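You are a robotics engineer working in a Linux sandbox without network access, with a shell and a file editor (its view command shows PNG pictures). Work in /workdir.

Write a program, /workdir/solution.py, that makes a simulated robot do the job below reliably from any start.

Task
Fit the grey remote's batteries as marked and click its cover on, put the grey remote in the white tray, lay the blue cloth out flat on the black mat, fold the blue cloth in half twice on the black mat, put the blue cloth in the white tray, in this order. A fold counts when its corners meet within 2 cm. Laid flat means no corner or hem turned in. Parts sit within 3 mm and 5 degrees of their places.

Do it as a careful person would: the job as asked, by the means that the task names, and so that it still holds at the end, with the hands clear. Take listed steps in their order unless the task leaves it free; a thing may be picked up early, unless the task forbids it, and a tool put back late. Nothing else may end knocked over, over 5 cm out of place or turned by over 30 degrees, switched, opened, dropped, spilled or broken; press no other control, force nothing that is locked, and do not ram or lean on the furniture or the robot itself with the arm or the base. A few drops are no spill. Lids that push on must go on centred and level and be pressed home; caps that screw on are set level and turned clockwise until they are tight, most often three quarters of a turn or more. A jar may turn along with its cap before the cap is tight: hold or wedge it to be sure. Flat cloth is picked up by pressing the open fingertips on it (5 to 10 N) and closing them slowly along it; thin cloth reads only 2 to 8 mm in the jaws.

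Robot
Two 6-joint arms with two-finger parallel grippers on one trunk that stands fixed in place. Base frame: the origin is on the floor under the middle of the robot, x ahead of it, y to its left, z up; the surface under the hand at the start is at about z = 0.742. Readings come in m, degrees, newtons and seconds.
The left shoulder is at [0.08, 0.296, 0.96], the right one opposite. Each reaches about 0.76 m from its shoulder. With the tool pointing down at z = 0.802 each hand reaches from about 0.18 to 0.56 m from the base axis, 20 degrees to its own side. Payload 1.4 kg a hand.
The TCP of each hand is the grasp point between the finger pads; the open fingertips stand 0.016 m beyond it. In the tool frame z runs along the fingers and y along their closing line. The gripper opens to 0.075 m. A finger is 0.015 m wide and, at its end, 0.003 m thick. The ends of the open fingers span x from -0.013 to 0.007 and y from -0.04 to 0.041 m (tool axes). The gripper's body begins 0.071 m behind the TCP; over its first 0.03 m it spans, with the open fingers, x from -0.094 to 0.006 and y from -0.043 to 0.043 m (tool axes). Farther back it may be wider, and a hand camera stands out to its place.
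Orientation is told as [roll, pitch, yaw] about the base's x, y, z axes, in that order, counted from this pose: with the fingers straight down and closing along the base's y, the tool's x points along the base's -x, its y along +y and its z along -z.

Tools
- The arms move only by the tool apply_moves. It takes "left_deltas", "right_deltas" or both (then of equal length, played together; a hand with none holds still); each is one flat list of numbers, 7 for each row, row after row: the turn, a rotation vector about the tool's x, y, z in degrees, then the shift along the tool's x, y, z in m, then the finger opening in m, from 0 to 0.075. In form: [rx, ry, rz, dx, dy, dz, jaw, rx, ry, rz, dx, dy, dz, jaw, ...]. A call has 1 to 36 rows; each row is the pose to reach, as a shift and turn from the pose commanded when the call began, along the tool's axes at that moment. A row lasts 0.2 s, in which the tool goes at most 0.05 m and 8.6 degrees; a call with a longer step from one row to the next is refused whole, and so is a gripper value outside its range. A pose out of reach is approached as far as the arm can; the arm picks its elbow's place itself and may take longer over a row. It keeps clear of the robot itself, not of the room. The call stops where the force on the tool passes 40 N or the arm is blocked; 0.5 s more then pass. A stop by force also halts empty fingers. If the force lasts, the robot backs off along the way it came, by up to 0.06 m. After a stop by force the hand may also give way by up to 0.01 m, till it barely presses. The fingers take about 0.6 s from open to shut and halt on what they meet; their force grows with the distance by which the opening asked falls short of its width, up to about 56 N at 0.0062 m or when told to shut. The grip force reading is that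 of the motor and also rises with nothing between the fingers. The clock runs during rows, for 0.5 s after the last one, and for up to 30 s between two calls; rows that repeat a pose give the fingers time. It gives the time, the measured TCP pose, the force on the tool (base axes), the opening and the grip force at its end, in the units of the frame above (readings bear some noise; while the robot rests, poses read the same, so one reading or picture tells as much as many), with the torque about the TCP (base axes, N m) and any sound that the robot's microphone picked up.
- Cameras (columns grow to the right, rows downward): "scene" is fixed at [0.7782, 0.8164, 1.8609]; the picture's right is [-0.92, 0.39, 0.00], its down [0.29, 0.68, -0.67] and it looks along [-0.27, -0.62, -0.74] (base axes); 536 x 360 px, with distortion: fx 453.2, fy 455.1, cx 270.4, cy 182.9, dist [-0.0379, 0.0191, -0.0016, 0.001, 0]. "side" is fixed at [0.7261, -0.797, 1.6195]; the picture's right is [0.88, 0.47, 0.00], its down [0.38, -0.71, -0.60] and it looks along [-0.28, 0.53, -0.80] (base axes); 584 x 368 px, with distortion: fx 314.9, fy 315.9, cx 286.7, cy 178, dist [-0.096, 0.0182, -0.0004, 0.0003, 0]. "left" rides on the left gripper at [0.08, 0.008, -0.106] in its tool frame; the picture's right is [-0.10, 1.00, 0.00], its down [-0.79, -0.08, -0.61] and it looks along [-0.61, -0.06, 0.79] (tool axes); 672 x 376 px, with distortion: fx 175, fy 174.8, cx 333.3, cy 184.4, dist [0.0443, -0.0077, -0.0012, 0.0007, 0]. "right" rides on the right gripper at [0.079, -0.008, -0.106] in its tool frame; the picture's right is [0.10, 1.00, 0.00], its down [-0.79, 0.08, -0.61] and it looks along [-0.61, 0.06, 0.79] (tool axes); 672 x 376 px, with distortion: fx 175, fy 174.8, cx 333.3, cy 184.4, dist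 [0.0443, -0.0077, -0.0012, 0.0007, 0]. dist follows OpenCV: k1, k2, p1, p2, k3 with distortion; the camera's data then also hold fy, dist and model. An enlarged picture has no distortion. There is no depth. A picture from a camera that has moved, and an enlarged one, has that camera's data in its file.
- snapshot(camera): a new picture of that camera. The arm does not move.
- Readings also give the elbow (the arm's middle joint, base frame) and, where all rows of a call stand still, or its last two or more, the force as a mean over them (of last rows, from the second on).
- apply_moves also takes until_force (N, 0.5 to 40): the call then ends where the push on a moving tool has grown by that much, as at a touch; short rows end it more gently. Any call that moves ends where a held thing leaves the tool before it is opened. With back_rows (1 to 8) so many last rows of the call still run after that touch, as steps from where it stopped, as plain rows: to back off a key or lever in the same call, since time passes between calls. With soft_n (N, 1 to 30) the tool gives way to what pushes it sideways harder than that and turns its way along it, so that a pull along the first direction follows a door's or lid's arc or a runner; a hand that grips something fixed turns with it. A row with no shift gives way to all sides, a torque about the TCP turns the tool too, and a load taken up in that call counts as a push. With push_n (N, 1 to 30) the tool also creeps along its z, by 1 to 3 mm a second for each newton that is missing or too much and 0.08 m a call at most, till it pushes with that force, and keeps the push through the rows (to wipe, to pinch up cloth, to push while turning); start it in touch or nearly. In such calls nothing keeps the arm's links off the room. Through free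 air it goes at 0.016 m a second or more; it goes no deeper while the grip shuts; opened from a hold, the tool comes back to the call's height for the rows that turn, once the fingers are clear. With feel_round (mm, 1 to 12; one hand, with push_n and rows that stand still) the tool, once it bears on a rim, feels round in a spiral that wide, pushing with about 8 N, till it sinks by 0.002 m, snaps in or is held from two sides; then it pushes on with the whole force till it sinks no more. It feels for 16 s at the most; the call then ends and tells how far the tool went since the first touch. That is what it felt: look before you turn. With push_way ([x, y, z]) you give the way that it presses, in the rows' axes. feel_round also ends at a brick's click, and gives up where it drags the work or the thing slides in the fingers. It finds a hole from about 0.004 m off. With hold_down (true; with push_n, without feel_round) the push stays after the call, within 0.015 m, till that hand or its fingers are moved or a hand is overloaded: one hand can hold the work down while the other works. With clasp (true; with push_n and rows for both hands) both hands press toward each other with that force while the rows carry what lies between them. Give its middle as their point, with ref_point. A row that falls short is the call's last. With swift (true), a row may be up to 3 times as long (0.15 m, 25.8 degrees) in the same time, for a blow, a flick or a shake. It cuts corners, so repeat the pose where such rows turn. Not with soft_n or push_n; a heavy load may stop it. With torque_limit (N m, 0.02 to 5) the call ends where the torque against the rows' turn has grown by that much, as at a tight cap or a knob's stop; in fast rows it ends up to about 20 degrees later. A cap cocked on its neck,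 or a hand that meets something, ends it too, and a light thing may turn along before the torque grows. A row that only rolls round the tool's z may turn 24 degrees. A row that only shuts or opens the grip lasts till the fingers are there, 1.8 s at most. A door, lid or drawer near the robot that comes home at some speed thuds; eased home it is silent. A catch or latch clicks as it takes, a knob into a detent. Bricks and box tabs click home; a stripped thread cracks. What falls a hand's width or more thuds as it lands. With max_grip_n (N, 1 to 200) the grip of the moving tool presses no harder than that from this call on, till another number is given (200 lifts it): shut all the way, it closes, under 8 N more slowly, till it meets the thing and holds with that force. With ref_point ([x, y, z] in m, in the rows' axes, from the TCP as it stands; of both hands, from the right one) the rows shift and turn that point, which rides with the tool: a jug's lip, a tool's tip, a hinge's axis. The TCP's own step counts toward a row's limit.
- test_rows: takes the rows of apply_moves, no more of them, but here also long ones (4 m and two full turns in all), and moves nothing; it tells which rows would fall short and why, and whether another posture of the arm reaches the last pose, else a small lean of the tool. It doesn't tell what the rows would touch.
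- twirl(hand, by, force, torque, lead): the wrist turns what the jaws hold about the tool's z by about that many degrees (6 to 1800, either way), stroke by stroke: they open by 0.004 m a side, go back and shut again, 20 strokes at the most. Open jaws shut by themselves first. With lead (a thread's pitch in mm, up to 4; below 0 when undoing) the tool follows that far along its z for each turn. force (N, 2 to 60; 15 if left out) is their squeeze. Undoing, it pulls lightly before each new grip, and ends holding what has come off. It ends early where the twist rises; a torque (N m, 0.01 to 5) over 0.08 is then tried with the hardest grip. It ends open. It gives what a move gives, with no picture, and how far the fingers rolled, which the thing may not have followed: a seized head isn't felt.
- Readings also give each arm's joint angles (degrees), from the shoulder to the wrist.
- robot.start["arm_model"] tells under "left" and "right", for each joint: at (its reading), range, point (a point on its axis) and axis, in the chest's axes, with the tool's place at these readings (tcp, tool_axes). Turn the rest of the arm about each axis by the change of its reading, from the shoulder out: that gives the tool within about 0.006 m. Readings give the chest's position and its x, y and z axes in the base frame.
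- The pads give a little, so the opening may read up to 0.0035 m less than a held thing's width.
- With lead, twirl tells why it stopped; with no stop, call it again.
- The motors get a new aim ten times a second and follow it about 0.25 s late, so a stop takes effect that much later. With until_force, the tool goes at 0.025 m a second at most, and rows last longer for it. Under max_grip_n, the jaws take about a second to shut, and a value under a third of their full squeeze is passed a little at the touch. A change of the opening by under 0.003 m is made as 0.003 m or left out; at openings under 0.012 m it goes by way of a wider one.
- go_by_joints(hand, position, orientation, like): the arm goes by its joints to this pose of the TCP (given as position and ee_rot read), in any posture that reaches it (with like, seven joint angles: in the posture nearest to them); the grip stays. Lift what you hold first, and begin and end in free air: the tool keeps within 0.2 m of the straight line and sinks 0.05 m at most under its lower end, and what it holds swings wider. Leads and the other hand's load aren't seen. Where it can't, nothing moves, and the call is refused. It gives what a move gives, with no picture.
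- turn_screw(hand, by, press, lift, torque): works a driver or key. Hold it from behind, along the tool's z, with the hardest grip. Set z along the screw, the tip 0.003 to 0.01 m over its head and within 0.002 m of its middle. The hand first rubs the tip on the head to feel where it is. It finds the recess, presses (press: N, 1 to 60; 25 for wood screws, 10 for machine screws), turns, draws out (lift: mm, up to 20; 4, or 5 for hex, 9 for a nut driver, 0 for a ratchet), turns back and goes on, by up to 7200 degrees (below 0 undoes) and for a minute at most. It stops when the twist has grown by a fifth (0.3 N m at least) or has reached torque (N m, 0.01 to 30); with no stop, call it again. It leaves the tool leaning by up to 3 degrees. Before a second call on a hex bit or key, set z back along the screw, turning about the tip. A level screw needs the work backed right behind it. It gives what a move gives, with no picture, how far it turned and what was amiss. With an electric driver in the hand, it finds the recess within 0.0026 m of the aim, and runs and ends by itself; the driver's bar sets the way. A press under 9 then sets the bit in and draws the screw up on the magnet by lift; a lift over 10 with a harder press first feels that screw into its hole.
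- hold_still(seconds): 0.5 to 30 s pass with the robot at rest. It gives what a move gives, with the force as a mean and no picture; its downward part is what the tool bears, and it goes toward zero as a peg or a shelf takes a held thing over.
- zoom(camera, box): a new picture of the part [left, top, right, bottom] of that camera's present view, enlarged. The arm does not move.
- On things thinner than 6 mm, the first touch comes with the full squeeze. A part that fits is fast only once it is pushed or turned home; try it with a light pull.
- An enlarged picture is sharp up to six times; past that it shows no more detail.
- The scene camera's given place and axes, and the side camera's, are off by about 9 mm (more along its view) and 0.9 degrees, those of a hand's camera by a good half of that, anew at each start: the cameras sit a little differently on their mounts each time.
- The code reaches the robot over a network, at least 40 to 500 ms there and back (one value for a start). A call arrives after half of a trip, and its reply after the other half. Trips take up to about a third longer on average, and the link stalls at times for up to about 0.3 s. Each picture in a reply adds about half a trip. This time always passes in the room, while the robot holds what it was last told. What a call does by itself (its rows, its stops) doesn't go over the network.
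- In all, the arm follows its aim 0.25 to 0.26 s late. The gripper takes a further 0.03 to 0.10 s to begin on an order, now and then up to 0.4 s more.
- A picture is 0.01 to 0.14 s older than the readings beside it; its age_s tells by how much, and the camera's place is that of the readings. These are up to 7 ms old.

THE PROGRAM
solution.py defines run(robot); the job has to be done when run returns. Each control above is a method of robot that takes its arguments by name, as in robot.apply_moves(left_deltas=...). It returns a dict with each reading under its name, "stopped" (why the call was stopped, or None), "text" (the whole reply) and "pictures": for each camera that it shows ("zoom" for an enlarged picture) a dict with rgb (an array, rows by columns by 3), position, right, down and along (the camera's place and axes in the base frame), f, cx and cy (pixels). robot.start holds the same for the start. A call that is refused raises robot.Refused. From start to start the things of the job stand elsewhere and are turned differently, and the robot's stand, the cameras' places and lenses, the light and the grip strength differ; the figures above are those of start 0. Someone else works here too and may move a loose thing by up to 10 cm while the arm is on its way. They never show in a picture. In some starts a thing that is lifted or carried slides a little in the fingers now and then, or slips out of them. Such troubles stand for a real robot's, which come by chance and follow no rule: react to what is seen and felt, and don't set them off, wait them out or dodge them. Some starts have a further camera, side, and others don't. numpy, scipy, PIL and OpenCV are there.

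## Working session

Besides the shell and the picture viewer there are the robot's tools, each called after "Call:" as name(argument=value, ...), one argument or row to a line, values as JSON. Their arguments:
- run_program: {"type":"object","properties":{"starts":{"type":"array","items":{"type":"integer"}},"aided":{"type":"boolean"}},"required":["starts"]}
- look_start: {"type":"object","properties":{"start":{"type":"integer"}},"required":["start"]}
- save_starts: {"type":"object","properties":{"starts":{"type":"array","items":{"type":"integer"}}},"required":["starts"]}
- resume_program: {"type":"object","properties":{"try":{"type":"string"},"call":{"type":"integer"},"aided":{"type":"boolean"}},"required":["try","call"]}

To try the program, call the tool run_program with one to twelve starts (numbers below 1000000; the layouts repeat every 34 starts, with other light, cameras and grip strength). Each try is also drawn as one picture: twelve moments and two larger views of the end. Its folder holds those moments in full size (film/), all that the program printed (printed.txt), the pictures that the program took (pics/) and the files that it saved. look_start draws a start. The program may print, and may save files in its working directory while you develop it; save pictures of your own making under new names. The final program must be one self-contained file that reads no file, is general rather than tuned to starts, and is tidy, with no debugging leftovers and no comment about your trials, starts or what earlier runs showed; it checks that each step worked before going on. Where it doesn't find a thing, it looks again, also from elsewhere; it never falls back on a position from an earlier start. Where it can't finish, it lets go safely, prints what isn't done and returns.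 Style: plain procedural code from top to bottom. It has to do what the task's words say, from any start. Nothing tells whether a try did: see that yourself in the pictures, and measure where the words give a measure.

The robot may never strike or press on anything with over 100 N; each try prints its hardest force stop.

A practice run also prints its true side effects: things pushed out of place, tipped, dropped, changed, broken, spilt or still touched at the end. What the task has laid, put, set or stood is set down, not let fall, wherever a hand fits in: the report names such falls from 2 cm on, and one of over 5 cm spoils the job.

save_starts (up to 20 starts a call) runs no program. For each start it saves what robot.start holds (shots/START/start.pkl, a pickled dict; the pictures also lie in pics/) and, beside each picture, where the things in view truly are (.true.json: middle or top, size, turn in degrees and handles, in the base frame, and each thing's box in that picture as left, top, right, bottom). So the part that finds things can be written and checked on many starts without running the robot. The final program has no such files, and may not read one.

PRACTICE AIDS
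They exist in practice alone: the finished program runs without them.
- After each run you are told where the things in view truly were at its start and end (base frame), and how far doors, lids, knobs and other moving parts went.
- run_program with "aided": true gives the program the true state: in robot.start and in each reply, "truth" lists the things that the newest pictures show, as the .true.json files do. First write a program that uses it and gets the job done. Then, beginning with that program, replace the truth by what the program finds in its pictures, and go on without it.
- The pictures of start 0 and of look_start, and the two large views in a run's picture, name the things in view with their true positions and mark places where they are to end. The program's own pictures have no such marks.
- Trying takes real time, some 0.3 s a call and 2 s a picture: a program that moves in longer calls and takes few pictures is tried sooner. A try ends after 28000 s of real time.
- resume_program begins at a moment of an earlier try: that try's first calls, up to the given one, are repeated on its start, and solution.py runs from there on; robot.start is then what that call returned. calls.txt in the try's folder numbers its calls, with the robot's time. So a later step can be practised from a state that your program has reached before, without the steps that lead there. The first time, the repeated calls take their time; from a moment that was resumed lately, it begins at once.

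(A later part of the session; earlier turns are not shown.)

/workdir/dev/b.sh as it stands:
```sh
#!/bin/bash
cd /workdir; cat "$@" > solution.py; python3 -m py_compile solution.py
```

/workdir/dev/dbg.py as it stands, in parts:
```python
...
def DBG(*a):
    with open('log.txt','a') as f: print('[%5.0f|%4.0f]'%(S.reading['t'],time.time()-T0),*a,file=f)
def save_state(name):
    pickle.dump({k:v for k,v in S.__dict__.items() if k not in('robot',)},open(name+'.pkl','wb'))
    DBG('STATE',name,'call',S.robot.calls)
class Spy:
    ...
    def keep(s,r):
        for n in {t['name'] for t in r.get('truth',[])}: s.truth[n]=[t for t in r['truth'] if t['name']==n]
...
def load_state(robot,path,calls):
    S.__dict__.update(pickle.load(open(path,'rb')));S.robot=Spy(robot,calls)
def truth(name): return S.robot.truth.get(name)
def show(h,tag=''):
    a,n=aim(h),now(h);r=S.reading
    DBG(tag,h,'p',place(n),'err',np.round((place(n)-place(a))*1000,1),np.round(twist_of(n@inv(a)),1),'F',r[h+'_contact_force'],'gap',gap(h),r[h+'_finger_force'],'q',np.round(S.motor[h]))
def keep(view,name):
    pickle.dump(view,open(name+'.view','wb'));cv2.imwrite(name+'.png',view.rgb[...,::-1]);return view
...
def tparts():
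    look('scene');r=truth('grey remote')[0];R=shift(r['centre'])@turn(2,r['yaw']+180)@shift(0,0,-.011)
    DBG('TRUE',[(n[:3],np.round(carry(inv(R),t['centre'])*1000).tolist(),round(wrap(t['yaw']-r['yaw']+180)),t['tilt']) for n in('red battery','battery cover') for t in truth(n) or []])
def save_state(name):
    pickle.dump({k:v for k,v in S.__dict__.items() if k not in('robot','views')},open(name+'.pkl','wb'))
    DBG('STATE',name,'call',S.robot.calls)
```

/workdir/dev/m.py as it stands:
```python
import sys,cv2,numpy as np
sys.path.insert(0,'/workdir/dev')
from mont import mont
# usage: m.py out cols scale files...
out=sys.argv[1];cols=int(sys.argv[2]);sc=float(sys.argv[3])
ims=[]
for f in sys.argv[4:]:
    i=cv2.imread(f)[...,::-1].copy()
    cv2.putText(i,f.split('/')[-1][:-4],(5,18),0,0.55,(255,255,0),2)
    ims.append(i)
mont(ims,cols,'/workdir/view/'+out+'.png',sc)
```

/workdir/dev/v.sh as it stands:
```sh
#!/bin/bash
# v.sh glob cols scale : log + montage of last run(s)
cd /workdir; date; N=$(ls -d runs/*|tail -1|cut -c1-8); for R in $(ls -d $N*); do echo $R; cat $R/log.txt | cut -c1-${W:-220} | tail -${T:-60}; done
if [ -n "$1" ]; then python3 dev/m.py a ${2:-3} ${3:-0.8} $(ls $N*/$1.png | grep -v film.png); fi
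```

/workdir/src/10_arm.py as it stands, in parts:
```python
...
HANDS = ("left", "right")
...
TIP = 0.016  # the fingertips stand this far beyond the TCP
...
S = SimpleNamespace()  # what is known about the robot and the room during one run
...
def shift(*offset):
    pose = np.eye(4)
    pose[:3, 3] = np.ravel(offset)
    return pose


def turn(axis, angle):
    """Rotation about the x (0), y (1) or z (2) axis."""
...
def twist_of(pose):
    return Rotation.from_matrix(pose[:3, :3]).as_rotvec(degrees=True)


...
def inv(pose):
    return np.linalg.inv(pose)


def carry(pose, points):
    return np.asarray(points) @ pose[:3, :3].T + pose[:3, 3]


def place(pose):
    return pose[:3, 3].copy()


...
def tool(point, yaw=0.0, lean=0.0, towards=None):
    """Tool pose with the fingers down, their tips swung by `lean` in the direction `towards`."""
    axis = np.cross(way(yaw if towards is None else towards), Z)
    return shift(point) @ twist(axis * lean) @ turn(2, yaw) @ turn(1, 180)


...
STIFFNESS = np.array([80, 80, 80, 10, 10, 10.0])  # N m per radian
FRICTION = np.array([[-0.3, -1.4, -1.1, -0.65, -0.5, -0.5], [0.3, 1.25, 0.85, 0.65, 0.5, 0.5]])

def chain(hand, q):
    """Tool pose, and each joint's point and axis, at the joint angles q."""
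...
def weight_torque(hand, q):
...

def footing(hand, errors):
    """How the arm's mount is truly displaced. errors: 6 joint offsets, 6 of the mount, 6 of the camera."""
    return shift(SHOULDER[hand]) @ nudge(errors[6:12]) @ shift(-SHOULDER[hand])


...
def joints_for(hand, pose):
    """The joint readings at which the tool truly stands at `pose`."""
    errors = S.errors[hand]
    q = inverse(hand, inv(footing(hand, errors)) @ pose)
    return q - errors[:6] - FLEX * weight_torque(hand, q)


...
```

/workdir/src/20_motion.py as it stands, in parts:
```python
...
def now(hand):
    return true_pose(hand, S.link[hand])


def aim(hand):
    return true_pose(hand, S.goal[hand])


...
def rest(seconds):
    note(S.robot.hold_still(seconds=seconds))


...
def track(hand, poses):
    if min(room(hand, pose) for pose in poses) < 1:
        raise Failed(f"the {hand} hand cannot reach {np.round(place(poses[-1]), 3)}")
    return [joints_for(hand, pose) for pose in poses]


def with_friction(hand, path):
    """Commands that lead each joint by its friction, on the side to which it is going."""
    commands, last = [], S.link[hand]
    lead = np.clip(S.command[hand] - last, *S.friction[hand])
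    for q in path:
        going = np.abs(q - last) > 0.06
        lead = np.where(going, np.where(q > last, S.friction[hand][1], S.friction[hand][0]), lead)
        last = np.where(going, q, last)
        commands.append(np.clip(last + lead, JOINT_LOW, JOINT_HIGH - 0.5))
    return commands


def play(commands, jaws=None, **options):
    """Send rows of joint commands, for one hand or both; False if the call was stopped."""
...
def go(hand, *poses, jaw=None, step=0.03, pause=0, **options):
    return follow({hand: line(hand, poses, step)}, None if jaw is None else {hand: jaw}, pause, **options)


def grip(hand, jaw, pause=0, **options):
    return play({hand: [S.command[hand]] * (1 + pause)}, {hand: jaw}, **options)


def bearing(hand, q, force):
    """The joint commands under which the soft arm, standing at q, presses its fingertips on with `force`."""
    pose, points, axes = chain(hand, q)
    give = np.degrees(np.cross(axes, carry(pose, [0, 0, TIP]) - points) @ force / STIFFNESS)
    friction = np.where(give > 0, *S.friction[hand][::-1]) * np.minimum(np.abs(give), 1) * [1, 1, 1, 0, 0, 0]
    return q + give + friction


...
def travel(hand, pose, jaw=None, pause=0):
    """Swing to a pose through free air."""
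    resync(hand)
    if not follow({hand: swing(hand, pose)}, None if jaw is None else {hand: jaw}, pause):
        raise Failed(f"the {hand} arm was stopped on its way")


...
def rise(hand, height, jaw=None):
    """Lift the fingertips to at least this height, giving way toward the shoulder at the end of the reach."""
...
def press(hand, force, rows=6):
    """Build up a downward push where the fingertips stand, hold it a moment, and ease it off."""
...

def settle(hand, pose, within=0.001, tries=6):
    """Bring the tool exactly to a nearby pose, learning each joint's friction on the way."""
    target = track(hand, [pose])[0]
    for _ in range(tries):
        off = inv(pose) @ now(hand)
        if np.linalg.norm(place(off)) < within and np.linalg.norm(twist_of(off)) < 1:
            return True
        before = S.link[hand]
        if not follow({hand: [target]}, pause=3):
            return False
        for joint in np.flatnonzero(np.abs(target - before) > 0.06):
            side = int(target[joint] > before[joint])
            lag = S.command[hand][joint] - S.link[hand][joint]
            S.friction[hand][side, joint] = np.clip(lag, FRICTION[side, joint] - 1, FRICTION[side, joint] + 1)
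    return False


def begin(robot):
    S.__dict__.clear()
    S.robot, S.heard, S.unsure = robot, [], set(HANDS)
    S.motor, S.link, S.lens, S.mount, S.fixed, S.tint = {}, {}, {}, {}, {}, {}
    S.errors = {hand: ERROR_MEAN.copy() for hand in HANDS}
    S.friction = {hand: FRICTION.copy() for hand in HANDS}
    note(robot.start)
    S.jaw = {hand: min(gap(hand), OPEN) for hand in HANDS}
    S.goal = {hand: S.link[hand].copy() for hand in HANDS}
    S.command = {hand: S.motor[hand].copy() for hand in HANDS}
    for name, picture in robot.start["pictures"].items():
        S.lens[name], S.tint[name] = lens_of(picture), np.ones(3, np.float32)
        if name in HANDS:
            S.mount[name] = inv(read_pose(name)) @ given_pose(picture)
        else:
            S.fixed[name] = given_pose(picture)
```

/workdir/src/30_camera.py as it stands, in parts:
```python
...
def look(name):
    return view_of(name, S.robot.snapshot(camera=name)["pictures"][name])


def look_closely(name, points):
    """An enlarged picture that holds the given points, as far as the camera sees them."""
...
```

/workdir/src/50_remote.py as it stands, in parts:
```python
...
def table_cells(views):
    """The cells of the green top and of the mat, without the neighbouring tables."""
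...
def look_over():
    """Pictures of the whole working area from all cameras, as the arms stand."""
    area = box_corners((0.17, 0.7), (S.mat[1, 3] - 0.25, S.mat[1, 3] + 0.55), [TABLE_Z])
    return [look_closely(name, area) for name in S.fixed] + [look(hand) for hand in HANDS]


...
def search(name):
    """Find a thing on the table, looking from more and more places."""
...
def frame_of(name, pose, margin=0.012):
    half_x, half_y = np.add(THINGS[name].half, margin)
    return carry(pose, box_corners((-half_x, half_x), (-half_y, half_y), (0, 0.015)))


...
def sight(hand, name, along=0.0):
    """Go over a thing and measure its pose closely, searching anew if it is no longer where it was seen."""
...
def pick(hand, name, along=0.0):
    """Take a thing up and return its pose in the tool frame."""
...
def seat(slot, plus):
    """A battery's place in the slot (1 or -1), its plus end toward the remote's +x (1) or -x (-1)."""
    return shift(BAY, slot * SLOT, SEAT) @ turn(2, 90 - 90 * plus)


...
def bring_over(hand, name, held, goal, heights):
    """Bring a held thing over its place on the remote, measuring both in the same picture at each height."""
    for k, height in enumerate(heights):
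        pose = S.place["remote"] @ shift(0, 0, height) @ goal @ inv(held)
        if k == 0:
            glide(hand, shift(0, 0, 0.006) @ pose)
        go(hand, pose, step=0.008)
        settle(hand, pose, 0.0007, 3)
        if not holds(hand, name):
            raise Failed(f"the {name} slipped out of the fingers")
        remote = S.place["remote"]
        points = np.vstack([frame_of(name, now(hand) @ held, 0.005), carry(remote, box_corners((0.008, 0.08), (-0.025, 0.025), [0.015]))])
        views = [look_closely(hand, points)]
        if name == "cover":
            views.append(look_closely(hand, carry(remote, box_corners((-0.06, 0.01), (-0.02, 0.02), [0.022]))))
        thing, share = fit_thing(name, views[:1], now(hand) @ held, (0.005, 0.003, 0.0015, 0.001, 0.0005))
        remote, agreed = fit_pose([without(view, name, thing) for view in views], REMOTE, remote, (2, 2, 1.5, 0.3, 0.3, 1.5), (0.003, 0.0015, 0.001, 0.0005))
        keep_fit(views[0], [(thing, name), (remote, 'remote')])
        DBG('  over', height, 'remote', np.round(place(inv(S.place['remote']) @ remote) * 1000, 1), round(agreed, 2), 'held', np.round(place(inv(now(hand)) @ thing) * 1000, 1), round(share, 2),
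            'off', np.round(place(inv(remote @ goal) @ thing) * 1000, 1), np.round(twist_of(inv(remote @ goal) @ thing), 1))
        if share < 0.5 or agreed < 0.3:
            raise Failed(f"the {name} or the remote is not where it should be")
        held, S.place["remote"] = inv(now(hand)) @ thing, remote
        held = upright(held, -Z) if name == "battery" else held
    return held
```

View /workdir/view/a.png

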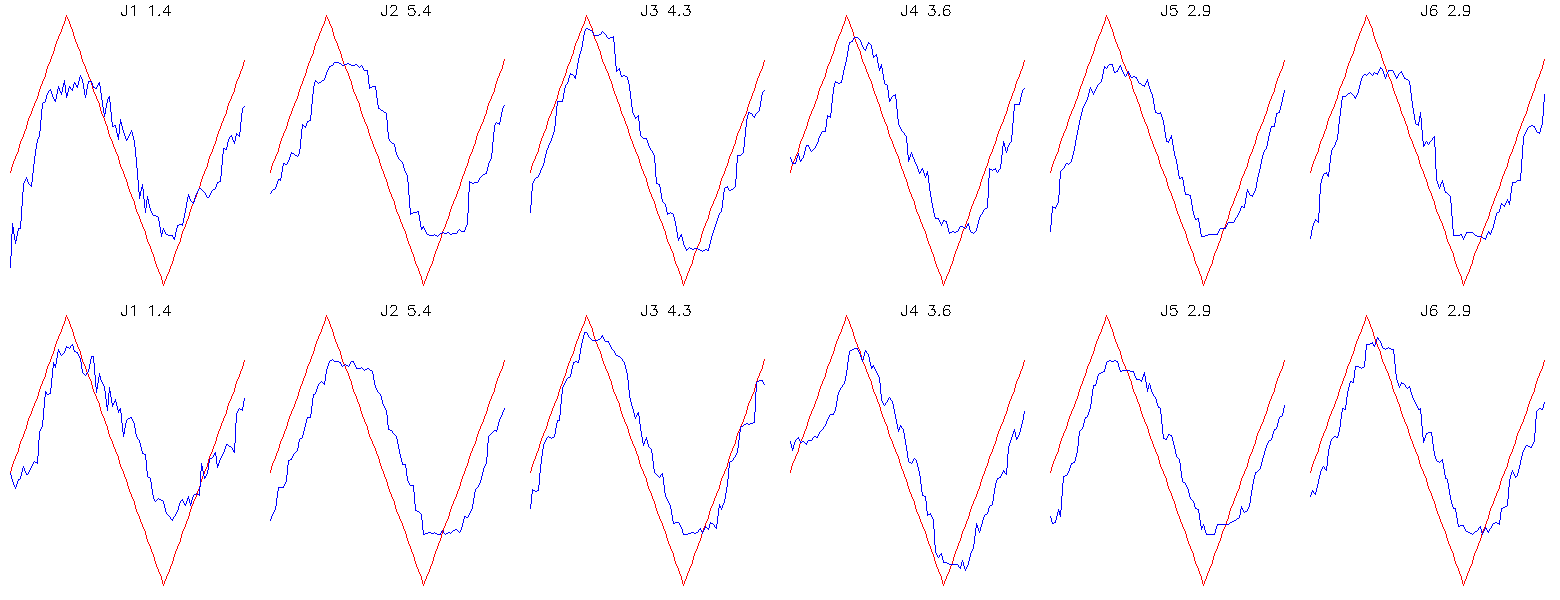

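```bash
cd /workdir; python3 - <<'E'
import re
s=open('src/10_arm.py').read()
s=s.replace("FRICTION = np.array([[-0.3, -1.4, -1.1, -0.65, -0.5, -0.5], [0.3, 1.25, 0.85, 0.65, 0.5, 0.5]])",
"FRICTION = np.array([[-0.3, -0.75, -0.9, -0.6, -0.45, -0.5], [0.3, 0.35, 0.55, 0.6, 0.45, 0.5]])  # degrees of lag, down and up\nLOAD_FRICTION = np.array([0, 0.11, 0, 0, 0, 0])  # and more per N m of load")
s=s.replace('''def footing(hand''','''def friction(hand, q, rising):
    """By how much each joint's command must lead it, while its angle is rising or falling."""
    more = LOAD_FRICTION * np.abs(weight_torque(hand, q))
    return np.where(rising, FRICTION[1] + more, FRICTION[0] - more)


def footing(hand''')
open('src/10_arm.py','w').write(s)
s=open('src/20_motion.py').read()
s=s.replace("lead = np.clip(S.command[hand] - last, *S.friction[hand])","lead = np.clip(S.command[hand] - last, friction(hand, last, False), friction(hand, last, True))")
s=s.replace("np.where(q > last, S.friction[hand][1], S.friction[hand][0])","friction(hand, q, q > last)")
s=s.replace('''    friction = np.where(give > 0, *S.friction[hand][::-1]) * np.minimum(np.abs(give), 1) * [1, 1, 1, 0, 0, 0]
    return q + give + friction''','''    return q + give + friction(hand, q, give > 0) * np.minimum(np.abs(give), 1) * [1, 1, 1, 0, 0, 0]''')
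s=s.replace("    S.friction = {hand: FRICTION.copy() for hand in HANDS}\n","")
a=s.index('def settle(');b=s.index('def begin(')
s=s[:a]+'''def settle(hand, pose, within=0.001, tries=6, height=0.002):
    """Edge the tool to a nearby pose. The heavy joints move in jerks, so the wrist takes out the last millimetres."""
    for _ in range(tries):
        q, off = S.link[hand], place(pose) - place(now(hand))
        turned = twist_of(pose @ inv(now(hand)))
        if np.hypot(*off[:2]) < within and abs(off[2]) < height and np.linalg.norm(turned) < 1.5:
            return True
        if np.hypot(*off[:2]) > 0.004 or abs(off[2]) > height or np.linalg.norm(turned[:2]) > 1.5:
            step = track(hand, [pose])[0] - q
            step[np.abs(step) < [0.1, 0.25, 0.25, 0.15, 0.15, 0.3]] = 0
        else:
            tcp, points, axes = chain(hand, q)
            effect = np.column_stack([np.cross(axes, place(tcp) - points)[:, :2], axes[:, 2] * 0.03])[3:]
            step = np.r_[0, 0, 0, np.degrees(np.linalg.solve(effect.T, [*off[:2], np.radians(turned[2]) * 0.03]))]
            step[np.abs(step) < [0, 0, 0, 0.08, 0.08, 0.3]] = 0
        sign, lag = np.sign(step), S.command[hand] - q
        lead = sign * np.maximum(sign * lag, 0.7 * np.abs(friction(hand, q, step > 0)))
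        S.goal[hand] = q + step
        if not play({hand: [np.where(sign, q + 0.9 * step + lead, S.command[hand])] * 2}):
            return False
    return False


'''+s[b:]
open('src/20_motion.py','w').write(s)
E
cat > dev/e9.py <<'E'


@guard
def run(robot):
    st=int(os.getcwd().split('start')[-1]);load_state(robot,'/workdir/runs/026_start%d/cal.pkl'%st,39); h='left';L=[]
    def rec(tag,P):
        DBG(tag,S.robot.calls,'err',np.round((place(now(h))-place(P))*1000,1),np.round(twist_of(now(h)@inv(P)),1),'cmd-q',np.round(S.command[h]-S.motor[h],2))
    for p,yaw in(([.27,.23,.83],40),([.39,.28,.83],90),([.42,.05,.83],-120)):
        P=tool(p,yaw);travel(h,shift(0,0,.04)@P,pause=2);rec('arr',shift(0,0,.04)@P);DBG(weight_torque(h,S.link[h]))
        for dz,stp in((0,.012),(-.016,.008),(-.008,.004),(-.004,.002)):
            P=shift(0,0,dz)@P;go(h,P,step=stp,pause=2);rec('down',P)
            settle(h,P,.0005,6);rec('   settled',P)
        rest(2);rec('   rest',P)
E
dev/b.sh src/[1-5]*.py dev/dbg.py dev/e9.py
```

```text
(no output)
```

Call:
resume_program(
  try="026_start0",
  call=39,
)

```text
start 0: the program ran to its end; ended at 165 s after 56 calls; force stops 0; side effects: none; picture: runs/035_start0/film.png
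truly, at the start (base frame, m): grey remote middle [0.394, 0.238, 0.751], turned -89.0 degrees; red battery middle [0.274, 0.236, 0.747], turned -140.0 degrees; red battery middle [0.474, 0.276, 0.747], turned 5.0 degrees; battery cover middle [0.322, 0.209, 0.746], turned -93.0 degrees; white tray top [0.516, -0.465, 0.744], turned -70.0 degrees; blue cloth middle [0.645, 0.296, 0.763], its own corners [[0.549, 0.357, 0.741], [0.558, 0.257, 0.741], [0.701, 0.225, 0.746], [0.655, 0.39, 0.741]], 23% lying open; black mat top [0.486, -0.08, 0.742], turned -90.0 degrees; battery rest middle [0.319, 0.3, 0.745], turned -90.0 degrees
truly, at the end (base frame, m): grey remote middle [0.394, 0.238, 0.751], turned -89.0 degrees; red battery middle [0.274, 0.236, 0.747], turned -140.0 degrees; red battery middle [0.474, 0.276, 0.747], turned 5.0 degrees; battery cover middle [0.322, 0.209, 0.746], turned -93.0 degrees; white tray top [0.516, -0.465, 0.744], turned -70.0 degrees; blue cloth middle [0.645, 0.296, 0.763], its own corners [[0.549, 0.357, 0.741], [0.558, 0.257, 0.741], [0.701, 0.225, 0.746], [0.655, 0.39, 0.741]], 23% lying open; black mat top [0.486, -0.08, 0.742], turned -90.0 degrees; battery rest middle [0.319, 0.3, 0.745], turned -90.0 degrees; white tray middle [0.516, -0.465, 0.752], turned -70.0 degrees; round lens middle [0.336, -0.755, 0.758], turned -90.0 degrees; round lens middle [0.386, -0.755, 0.758], turned -90.0 degrees
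```

```bash
cd /workdir; dev/v.sh
```

```text
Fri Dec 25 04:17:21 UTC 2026
runs/035_start0
[   81|   3] arr 40 err [ 0.6  0.6 -1.8] [ 0.   0.1 -0.3] cmd-q [ 0.25  0.36  0.54 -0.23  0.39  0.87]
[   81|   3] [ 0.      4.713   4.3215 -0.0797  0.0468  0.    ]
[   82|   4] down 41 err [-0.8  0.3 -1.2] [0.1 0.2 0.2] cmd-q [ 0.18  0.7   0.36 -0.43  0.34  0.3 ]
[   87|   9]    settled 45 err [-0.4 -0.2 -1. ] [-0.1 -0.   0.1] cmd-q [ 0.36 -0.89  0.33 -0.58 -0.22  0.37]
[   89|   9] down 46 err [-1.3  0.4 -1.1] [ 0.   0.3 -0.3] cmd-q [ 0.23  0.67  0.4  -0.51  0.39 -0.12]
[   96|  15]    settled 52 err [-1.2  0.2  0.4] [ 0.  0. -0.] cmd-q [ 0.18 -0.96  0.33 -0.75 -0.35  0.32]
[   97|  16] down 53 err [-0.4  0.2 -0.6] [-0.  -0.1 -0. ] cmd-q [ 0.17  0.92  0.29 -0.29 -0.42  0.31]
[   97|  16]    settled 53 err [-0.4  0.2 -0.6] [-0.  -0.1 -0. ] cmd-q [ 0.17  0.92  0.29 -0.29 -0.42  0.31]
[   98|  17] down 54 err [-0.1  0.1 -0. ] [-0.  -0.1 -0. ] cmd-q [ 0.13  0.96  0.43 -0.46 -0.42  0.27]
[   98|  17]    settled 54 err [-0.1  0.1 -0. ] [-0.  -0.1 -0. ] cmd-q [ 0.13  0.96  0.43 -0.46 -0.42  0.27]
[  101|  19]    rest 55 err [-0.3  0.  -0.3] [-0.  -0.1 -0. ] cmd-q [ 0.11  0.97  0.36 -0.4  -0.42  0.35]
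[  104|  21] arr 56 err [-1.1 -2.1 -0.2] [ 0.1 -0.  -0.2] cmd-q [-0.56  1.36 -1.24  0.7   0.28  0.28]
[  104|  21] [ 0.      7.1818  4.5018 -0.0524  0.0523  0.001 ]
[  106|  23] down 57 err [-1.2 -1.3 -0.9] [ 0.1  0.2 -0.1] cmd-q [-0.41  1.09  0.37 -0.6  -0.53 -0.56]
[  113|  28]    settled 63 err [-2.8 -0.3 -2.3] [-0.3  0.7  0.1] cmd-q [-0.25  0.83 -0.79  0.45 -0.34 -0.47]
[  115|  30] down 64 err [-1.3 -0.2 -1.1] [-0.1  0.1  0. ] cmd-q [ 0.16  1.12  0.23 -0.39  0.51 -0.45]
[  122|  37]    settled 70 err [-1.3  0.4 -2.1] [0.1 0.3 0. ] cmd-q [ 0.16  0.91 -0.77  0.75  0.29 -0.46]
[  123|  38] down 71 err [-0.4  0.5 -0.6] [0.1 0.3 0. ] cmd-q [ 0.15  0.88  0.8  -0.91 -0.56 -0.46]
[  130|  45]    settled 77 err [ 0.6  0.2 -1.9] [ 0.1 -0.2 -0. ] cmd-q [ 0.11 -1.23  0.32 -0.47  0.41 -0.53]
[  131|  47] down 78 err [-0.5 -0.1 -0.8] [ 0.1  0.2 -0.1] cmd-q [ 0.09  1.02  0.51 -0.57 -0.44 -0.42]
[  138|  52]    settled 84 err [-2.  -0.7 -1.9] [ 0.   0.5 -0.2] cmd-q [ 0.02 -1.34  0.47  0.45 -0.47 -0.48]
[  141|  55]    rest 85 err [-2.5 -0.9 -1.8] [-0.1  0.6 -0.2] cmd-q [ 0.06 -1.36  0.51  0.33 -0.38 -0.43]
[  152|  62] arr 87 err [ 0.4 -0.3  0.1] [-0.1  0.1  0.2] cmd-q [ 0.21  1.26 -0.55  0.38 -0.25 -0.63]
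[  152|  62] [ 0.     10.0602  4.8206 -0.0465 -0.0059 -0.0012]
[  154|  63] down 88 err [ 0.   0.2 -1.4] [0.  0.2 0.1] cmd-q [ 0.17  1.16  0.68 -0.62  0.58 -0.57]
[  154|  63]    settled 88 err [ 0.   0.2 -1.4] [0.  0.2 0.1] cmd-q [ 0.17  1.16  0.68 -0.62  0.58 -0.57]
[  156|  65] down 89 err [ 0.3 -0.4 -0.9] [-0.   0.1  0.1] cmd-q [ 0.17  1.18  0.79 -0.64  0.56 -0.51]
[  156|  65]    settled 89 err [ 0.3 -0.4 -0.9] [-0.   0.1  0.1] cmd-q [ 0.17  1.18  0.79 -0.64  0.56 -0.51]
[  158|  66] down 90 err [ 0.8 -0.6 -0.7] [-0.   0.1  0.1] cmd-q [ 0.18  1.08  1.03 -0.78  0.56 -0.5 ]
[  161|  70]    settled 93 err [ 0.4 -0.3 -1.6] [-0.   0.1  0. ] cmd-q [ 0.16 -1.54  0.71 -0.5   0.54 -0.52]
[  162|  71] down 94 err [ 0.2 -0.3 -0.3] [-0.1 -0.1 -0. ] cmd-q [ 0.1   1.45  0.45 -0.39  0.36 -0.49]
[  162|  71]    settled 94 err [ 0.2 -0.3 -0.3] [-0.1 -0.1 -0. ] cmd-q [ 0.1   1.45  0.45 -0.39  0.36 -0.49]
[  165|  73]    rest 95 err [-0.3  0.1 -1. ] [-0.  0. -0.] cmd-q [ 0.12  1.41  0.34 -0.34  0.37 -0.47]
```

```bash
cd /workdir; cat > dev/e9.py <<'E'


@guard
def run(robot):
    st=int(os.getcwd().split('start')[-1]);load_state(robot,'/workdir/runs/026_start%d/cal.pkl'%st,39); h='left';L=[]
    def rec(tag,P):
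        DBG(tag,'err',np.round((place(now(h))-place(P))*1000,1),'cmd',np.round(S.command[h]-q0,2),'q',np.round(S.motor[h]-q0,2))
    for p,yaw in(([.39,.28,.83],90),):
        P=tool(p,yaw);travel(h,shift(0,0,.04)@P,pause=2)
        for dz,stp in((0,.012),(-.016,.008),(-.008,.004)):
            P=shift(0,0,dz)@P;q0=joints_for(h,P);go(h,P,step=stp,pause=2);rec('down',P)
            for k in range(7):
                if settle(h,P,.0003,1): break
                rec('   s',P)
            rest(1);rec('   rest',P)
E
dev/b.sh src/[1-5]*.py dev/dbg.py dev/e9.py
```

```text
(no output)
```

Call:
resume_program(
  try="026_start0",
  call=39,
)

```text
start 0: the program ran to its end; ended at 108 s after 21 calls; force stops 0; side effects: none; picture: runs/036_start0/film.png
truly, at the start (base frame, m): grey remote middle [0.394, 0.238, 0.751], turned -89.0 degrees; red battery middle [0.274, 0.236, 0.747], turned -140.0 degrees; red battery middle [0.474, 0.276, 0.747], turned 5.0 degrees; battery cover middle [0.322, 0.209, 0.746], turned -93.0 degrees; white tray top [0.516, -0.465, 0.744], turned -70.0 degrees; blue cloth middle [0.645, 0.296, 0.763], its own corners [[0.549, 0.357, 0.741], [0.558, 0.257, 0.741], [0.701, 0.225, 0.746], [0.655, 0.39, 0.741]], 23% lying open; black mat top [0.486, -0.08, 0.742], turned -90.0 degrees; battery rest middle [0.319, 0.3, 0.745], turned -90.0 degrees
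truly, at the end (base frame, m): grey remote middle [0.394, 0.238, 0.751], turned -89.0 degrees; red battery middle [0.274, 0.236, 0.747], turned -140.0 degrees; red battery middle [0.474, 0.276, 0.747], turned 5.0 degrees; battery cover middle [0.322, 0.209, 0.746], turned -93.0 degrees; white tray top [0.516, -0.465, 0.744], turned -70.0 degrees; blue cloth middle [0.645, 0.296, 0.763], its own corners [[0.549, 0.357, 0.741], [0.558, 0.257, 0.741], [0.701, 0.225, 0.746], [0.655, 0.39, 0.741]], 23% lying open; black mat top [0.486, -0.08, 0.742], turned -90.0 degrees; battery rest middle [0.319, 0.3, 0.745], turned -90.0 degrees; white tray middle [0.516, -0.465, 0.752], turned -70.0 degrees; round lens middle [0.336, -0.755, 0.758], turned -90.0 degrees; round lens middle [0.386, -0.755, 0.758], turned -90.0 degrees
```

```bash
cd /workdir; dev/v.sh
```

```text
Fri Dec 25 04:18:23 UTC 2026
runs/036_start0
[   84|   4] down err [-1.3  1.3 -1.3] cmd [ 0.31  1.16  0.55 -0.6   0.46  0.51] q [-0.13  0.21  0.12  0.03  0.01 -0.09]
[   85|   5]    s err [ 0.6  0.2 -1.5] cmd [ 0.31  1.16  0.55 -0.88 -0.84  0.51] q [ 0.    0.31  0.01 -0.33 -0.33  0.05]
[   86|   6]    s err [ 0.3  0.  -1.6] cmd [ 0.31  1.16  0.55  0.23 -0.84  0.51] q [ 0.02  0.25  0.09 -0.27 -0.32  0.07]
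[   88|   7]    rest err [-0.1 -0.1 -1.8] cmd [ 0.31  1.16  0.55  0.23 -0.84  0.51] q [ 0.04  0.22  0.16 -0.31 -0.32  0.08]
[   89|   9] down err [-0.9  0.5 -2.1] cmd [ 0.3   1.17  0.55 -0.6   0.45  0.51] q [ 0.05  0.29  0.2  -0.25  0.09  0.2 ]
[   90|  10]    s err [-1.3  0.5 -2.1] cmd [ 0.3  -1.07  0.55  0.4   0.45  0.51] q [ 0.03  0.24  0.16 -0.06  0.1   0.18]
[   91|  10]    s err [-1.3  0.5 -2. ] cmd [ 0.3  -1.31  0.55  0.4   0.45  0.51] q [ 0.01  0.21  0.22 -0.07 -0.    0.15]
[   92|  11]    s err [-1.3  0.5 -2. ] cmd [ 0.3  -1.31  0.55  0.4   0.45  0.51] q [ 0.01  0.21  0.22 -0.07 -0.    0.15]
[   94|  12]    s err [-1.3  0.5 -2. ] cmd [ 0.3  -1.31  0.55  0.4   0.45  0.51] q [ 0.01  0.21  0.22 -0.07 -0.    0.15]
[   95|  13]    s err [-1.4  0.5 -1.9] cmd [ 0.3  -1.31  0.55  0.4   0.45  0.51] q [ 0.01  0.18  0.24 -0.06 -0.    0.15]
[   96|  14]    s err [-0.4  0.3 -0.8] cmd [ 0.3  -1.31  0.55 -0.85 -0.49  0.51] q [ 0.04 -0.02  0.23 -0.24 -0.13  0.19]
[   97|  15]    s err [-0.4  0.3 -0.8] cmd [ 0.3  -1.31  0.55 -0.97 -0.61  0.51] q [ 0.06 -0.02  0.23 -0.24 -0.13  0.21]
[   99|  16]    rest err [-0.3  0.3 -0.6] cmd [ 0.3  -1.31  0.55 -0.97 -0.61  0.51] q [ 0.06 -0.1   0.31 -0.35 -0.14  0.11]
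[  100|  17] down err [-2.6  0.1 -2.6] cmd [ 0.3   1.17  0.55 -0.6   0.45 -0.5 ] q [ 0.05  0.42  0.16  0.09  0.04 -0.22]
[  102|  19]    s err [-2.3  0.1 -2.6] cmd [ 0.3  -1.06  0.55 -0.6   0.45 -0.5 ] q [ 0.07  0.31  0.24 -0.08  0.02 -0.2 ]
[  103|  20]    s err [-0.7  0.5 -0.6] cmd [ 0.3  -1.37  0.55 -0.6   0.45 -0.5 ] q [ 0.1  -0.22  0.46 -0.49  0.16 -0.13]
[  104|  21]    s err [-0.7  0.3 -0.6] cmd [ 0.3  -1.37  0.55 -1.   -0.4  -0.5 ] q [ 0.05 -0.18  0.43 -0.48 -0.04 -0.18]
[  105|  22]    s err [-0.3  0.  -0.3] cmd [ 0.3  -1.37  0.55 -1.12 -0.53 -0.5 ] q [ 0.16 -0.16  0.36 -0.43 -0.04 -0.18]
[  106|  23]    s err [-0.3 -0.1 -0.3] cmd [ 0.3  -1.37  0.55 -1.12 -0.53 -0.5 ] q [ 0.18 -0.17  0.36 -0.41 -0.04 -0.16]
[  108|  25]    rest err [-0.2 -0.2 -0.2] cmd [ 0.3  -1.37  0.55 -1.12 -0.53 -0.5 ] q [ 0.2  -0.17  0.32 -0.38 -0.04 -0.14]
```

```bash
cd /workdir; sed -i 's/\[0.3, 0.35, 0.55, 0.6, 0.45, 0.5\]\]/[0.3, 0.22, 0.45, 0.6, 0.45, 0.5]]/' src/10_arm.py; sed -i 's/tries=6, height=0.002/tries=6, height=0.0028/' src/20_motion.py
sed -i 's/if share < 0.5 or agreed < 0.3:/if share < 0.3 or agreed < 0.3:/' src/50_remote.py
cat > dev/e9.py <<'E'


@guard
def run(robot):
    st=int(os.getcwd().split('start')[-1]);load_state(robot,'/workdir/runs/026_start%d/cal.pkl'%st,39); h='left'
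    S.place={};S.table=table_cells(look_over())
    search('remote');sight(h,'remote')
    held=pick(h,'battery');goal=seat(1,-1)
    held=bring_over(h,'battery',held,goal,(.03,.016))
    S.held=held;tparts();save_state('over')
    P=S.place['remote']@shift(0,0,.004)@goal@inv(held)
    go(h,P,step=.004,pause=2);show(h,'down');tparts()
    keep(look_closely(h,frame_of('battery',now(h)@held)),'p1')
    grip(h,.019,1);tparts()
    go(h,shift(0,0,.02)@P,step=.01);grip(h,.006,1)
    keep(look_closely(h,frame_of('battery',S.place['remote']@goal)),'p2');tparts()
    Q=shift(0,0,.0075+.0035-.004-.001)@P;go(h,Q,step=.005,pause=1);show(h,'on top')
    for f in(8,15,25):
        low=press(h,f);DBG('press',f,np.round(place(inv(S.place['remote']@goal)@low@shift(0,0,TIP))*1000,1));tparts()
    rise(h,.8);keep(look_closely(h,frame_of('battery',S.place['remote']@goal)),'p3')
E
dev/b.sh src/[1-5]*.py dev/dbg.py dev/e9.py
```

```text
(no output)
```

Call:
resume_program(
  try="026_start0",
  call=39,
  aided=true,
)

```text
start 0: the program ran to its end; ended at 146 s after 59 calls; force stops 0; side effects: none; picture: runs/037_start0/film.png
truly, at the start (base frame, m): grey remote middle [0.394, 0.238, 0.751], turned -89.0 degrees; red battery middle [0.274, 0.236, 0.747], turned -140.0 degrees; red battery middle [0.474, 0.276, 0.747], turned 5.0 degrees; battery cover middle [0.322, 0.209, 0.746], turned -93.0 degrees; white tray top [0.516, -0.465, 0.744], turned -70.0 degrees; blue cloth middle [0.645, 0.296, 0.763], its own corners [[0.549, 0.357, 0.741], [0.558, 0.257, 0.741], [0.701, 0.225, 0.746], [0.655, 0.39, 0.741]], 23% lying open; black mat top [0.486, -0.08, 0.742], turned -90.0 degrees; battery rest middle [0.319, 0.3, 0.745], turned -90.0 degrees
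truly, at the end (base frame, m): grey remote middle [0.394, 0.239, 0.751], turned -88.0 degrees; red battery middle [0.384, 0.28, 0.752], turned -88.0 degrees; red battery middle [0.474, 0.276, 0.747], turned 5.0 degrees; battery cover middle [0.322, 0.209, 0.746], turned -93.0 degrees; white tray top [0.516, -0.465, 0.744], turned -70.0 degrees; blue cloth middle [0.645, 0.296, 0.763], its own corners [[0.549, 0.357, 0.741], [0.558, 0.257, 0.741], [0.701, 0.225, 0.746], [0.655, 0.39, 0.741]], 23% lying open; black mat top [0.486, -0.08, 0.742], turned -90.0 degrees; battery rest middle [0.319, 0.3, 0.745], turned -90.0 degrees; white tray middle [0.516, -0.465, 0.752], turned -70.0 degrees; round lens middle [0.336, -0.755, 0.758], turned -90.0 degrees; round lens middle [0.386, -0.755, 0.758], turned -90.0 degrees
```

```bash
cd /workdir; dev/v.sh '[fp][0-9]*' 3 0.75
```

```text
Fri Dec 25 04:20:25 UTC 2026
runs/037_start0
[   85|  13] search remote [0.39  0.228 0.74 ] 90 1.34
[   90|  16]   fit remote [np.float64(0.82)]
[   95|  25] search battery [0.272 0.228 0.747] -140 0.62
[  103|  29]   fit battery [np.float64(0.99), np.float64(0.78)]
[  108|  33]   again [ 0.7 -0.1  0.4] 0.97
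[  111|  36] at grasp left p [0.2721 0.2266 0.7593] err [ 1.5 -0.5 -0.1] [-0.2 -0.4 -0.1] F [0.4, 0.3, 2.2] gap 0.0261 0.1 q [  7.  20. 139.  22.  88.  49.]
[  113|  37] gripped left p [0.272  0.2268 0.7593] err [ 1.4 -0.3 -0.1] [-0.1 -0.3 -0.1] F [-0.9, -0.3, 1.0] gap 0.0132 25.2 q [  7.  20. 139.  22.  88.  49.]
[  120|  44]   fit battery [np.float64(0.5), np.float64(0.23)]
[  120|  44]   over 0.03 remote [-0.9  2.3 -0.2] 0.76 held [ 0.8  0.5 10.9] 0.5 off [-1.2 -1.1 29.1] [-0.4 -0.9 -0.2]
[  122|  46]   fit battery [np.float64(0.47), np.float64(0.2)]
[  122|  46]   over 0.016 remote [-0.2 -0.9  0.1] 0.75 held [ 0.7  0.4 11. ] 0.47 off [-1.3 -1.3 14.8] [-0.1  0.   0. ]
[  122|  47] TRUE [('red', [43.0, 10.0, 28.0], -180, 4), ('red', [37.0, -81.0, 7.0], -86, 0), ('bat', [-28.0, 72.0, 6.0], 176, 0)]
[  122|  47] STATE over call 77
[  124|  49] down left p [0.3815 0.2719 0.771 ] err [0.9 0.5 1. ] [ 0.  -0.2  0.3] F [0.3, 0.5, 2.7] gap 0.0135 25.0 q [ -5.  30. 119.  33.  89.  90.]
[  124|  49] TRUE [('red', [41.0, 9.0, 19.0], -180, 4), ('red', [34.0, -81.0, 7.0], -87, 0), ('bat', [-27.0, 73.0, 6.0], 175, 0)]
[  126|  52] TRUE [('red', [41.0, 9.0, 18.0], -180, 4), ('red', [34.0, -81.0, 7.0], -87, 0), ('bat', [-27.0, 73.0, 6.0], 175, 0)]
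[  130|  55] TRUE [('red', [41.0, 9.0, 18.0], -180, 4), ('red', [34.0, -81.0, 7.0], -87, 0), ('bat', [-27.0, 73.0, 6.0], 175, 0)]
[  132|  57] on top left p [0.3818 0.2708 0.7782] err [ 1.2 -0.7  2.1] [-0.1 -0.2 -0.1] F [0.1, -0.8, 3.1] gap 0.0057 0.4 q [ -5.  29. 118.  35.  89.  89.]
[  132|  59]    >> call 88 ['heard: snap']
[  136|  60] press 8 [-0.9  0.9  2.1]
[  136|  61] TRUE [('red', [41.0, 9.0, 13.0], -180, 15), ('red', [34.0, -81.0, 7.0], -87, 0), ('bat', [-27.0, 73.0, 6.0], 175, 0)]
[  140|  64] press 15 [-1.3  1.   0.2]
[  140|  65] TRUE [('red', [41.0, 9.0, 12.0], -180, 17), ('red', [34.0, -81.0, 7.0], -87, 0), ('bat', [-27.0, 73.0, 6.0], 175, 0)]
[  144|  68] press 25 [-1.5 -2.1 -2.6]
[  144|  69] TRUE [('red', [41.0, 9.0, 12.0], -180, 18), ('red', [34.0, -81.0, 7.0], -87, 0), ('bat', [-27.0, 73.0, 6.0], 175, 0)]
```

View /workdir/view/a.png

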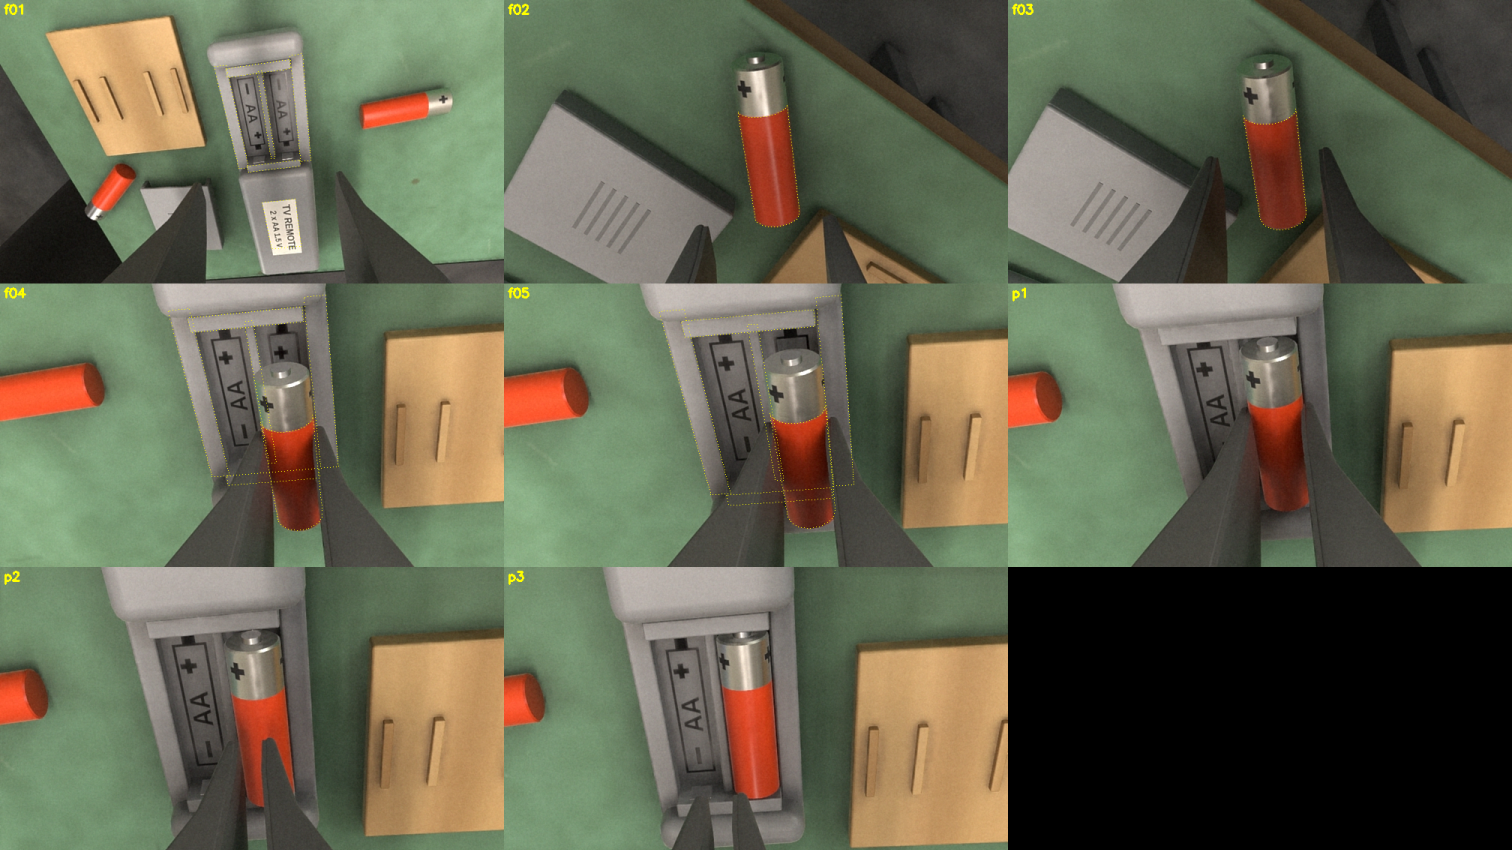

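```bash
cd /workdir; cat > dev/e9.py <<'E'


def tb():
    look('scene');r=truth('grey remote')[0];R=shift(r['centre'])@turn(2,r['yaw']+180)@shift(0,0,-.011)
    return [np.round(carry(inv(R),t['centre'])*1000,1).tolist() for t in truth('red battery')][0],r['centre'],r['yaw']
@guard
def run(robot):
    load_state(robot,'/workdir/runs/037_start0/over.pkl',77); h='left';goal=seat(1,-1);held=S.held
    for dx,dy in((0,0),(1.5,0),(3,0),(-1.5,0),(-3,0),(-4.5,0),(0,2),(0,-2)):
        P=S.place['remote']@shift(dx/1000,dy/1000,0)@goal@inv(held)
        go(h,shift(0,0,.022)@P,step=.01);go(h,shift(0,0,.014)@P,step=.005,pause=1);settle(h,shift(0,0,.014)@P,.0006,4)
        a=tb()
        go(h,shift(0,0,.006)@P,step=.003,pause=2)
        DBG(dx,dy,'above',a[0],'down',tb(),'hand',np.round(place(inv(S.place['remote']@goal)@now(h)@held)*1000,1),S.reading['left_contact_force'])
        go(h,shift(0,0,.016)@aim(h),step=.008)
E
dev/b.sh src/[1-5]*.py dev/dbg.py dev/e9.py
```

```text
(no output)
```

Call:
resume_program(
  try="037_start0",
  call=77,
  aided=true,
)

```text
start 0: the program ran to its end; ended at 189 s after 63 calls; force stops 0; side effects: hb cell0 is still touched; picture: runs/038_start0/film.png
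truly, at the start (base frame, m): grey remote middle [0.394, 0.238, 0.751], turned -89.0 degrees; red battery middle [0.274, 0.236, 0.747], turned -140.0 degrees; red battery middle [0.474, 0.276, 0.747], turned 5.0 degrees; battery cover middle [0.322, 0.209, 0.746], turned -93.0 degrees; white tray top [0.516, -0.465, 0.744], turned -70.0 degrees; blue cloth middle [0.645, 0.296, 0.763], its own corners [[0.549, 0.357, 0.741], [0.558, 0.257, 0.741], [0.701, 0.225, 0.746], [0.655, 0.39, 0.741]], 23% lying open; black mat top [0.486, -0.08, 0.742], turned -90.0 degrees; battery rest middle [0.319, 0.3, 0.745], turned -90.0 degrees
truly, at the end (base frame, m): grey remote middle [0.395, 0.239, 0.751], turned -89.0 degrees; red battery middle [0.387, 0.281, 0.778], turned -88.0 degrees; red battery middle [0.474, 0.276, 0.747], turned 5.0 degrees; battery cover middle [0.322, 0.209, 0.746], turned -93.0 degrees; white tray top [0.516, -0.465, 0.744], turned -70.0 degrees; blue cloth middle [0.645, 0.296, 0.763], its own corners [[0.549, 0.357, 0.741], [0.558, 0.257, 0.741], [0.701, 0.225, 0.746], [0.655, 0.39, 0.741]], 23% lying open; black mat top [0.486, -0.08, 0.742], turned -90.0 degrees; battery rest middle [0.319, 0.3, 0.745], turned -90.0 degrees; white tray middle [0.516, -0.465, 0.752], turned -70.0 degrees; round lens middle [0.336, -0.755, 0.758], turned -90.0 degrees; round lens middle [0.386, -0.755, 0.758], turned -90.0 degrees
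```

```bash
cd /workdir; dev/v.sh
```

```text
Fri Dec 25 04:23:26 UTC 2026
runs/038_start0
[  128|  48] 0 0 above [43.2, 10.2, 27.0] down ([43.2, 10.2, 20.0], [0.394, 0.238, 0.751], -89.0) hand [-0.9  0.6  6.2] [-0.1, 0.3, 2.0]
[  135|  56] 1.5 0 above [43.2, 11.2, 27.0] down ([43.2, 10.2, 20.0], [0.394, 0.238, 0.751], -89.0) hand [-1.3  0.2  6.3] [-0.1, -0.8, 2.2]
[  146|  66] 3 0 above [43.2, 13.2, 25.0] down ([43.2, 12.2, 24.0], [0.395, 0.239, 0.751], -89.0) hand [-2.7 -0.8 10.5] [-2.6, 0.2, 7.3]
[  152|  74] -1.5 0 above [39.2, 11.3, 28.0] down ([39.2, 12.3, 25.0], [0.395, 0.239, 0.751], -89.0) hand [ 1.4 -0.4 10.8] [-1.6, 0.2, 5.9]
[  158|  82] -3 0 above [38.2, 11.3, 28.0] down ([38.2, 11.3, 25.0], [0.395, 0.239, 0.751], -89.0) hand [ 2.9  0.4 11.2] [-1.0, 0.8, 5.7]
[  169|  95] -4.5 0 above [36.2, 12.4, 25.0] down ([36.2, 12.4, 25.0], [0.395, 0.239, 0.751], -89.0) hand [ 4.7 -0.4 11. ] [-2.2, 0.6, 5.7]
[  176| 104] 0 2 above [41.3, 14.3, 26.0] down ([41.3, 14.3, 19.0], [0.395, 0.239, 0.751], -89.0) hand [-0.3 -1.8  5.4] [-0.6, -0.4, 1.6]
[  187| 115] 0 -2 above [41.2, 10.3, 26.0] down ([41.2, 11.3, 19.0], [0.395, 0.239, 0.751], -89.0) hand [-0.3  1.   5.8] [-1.1, -0.2, 2.1]
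```

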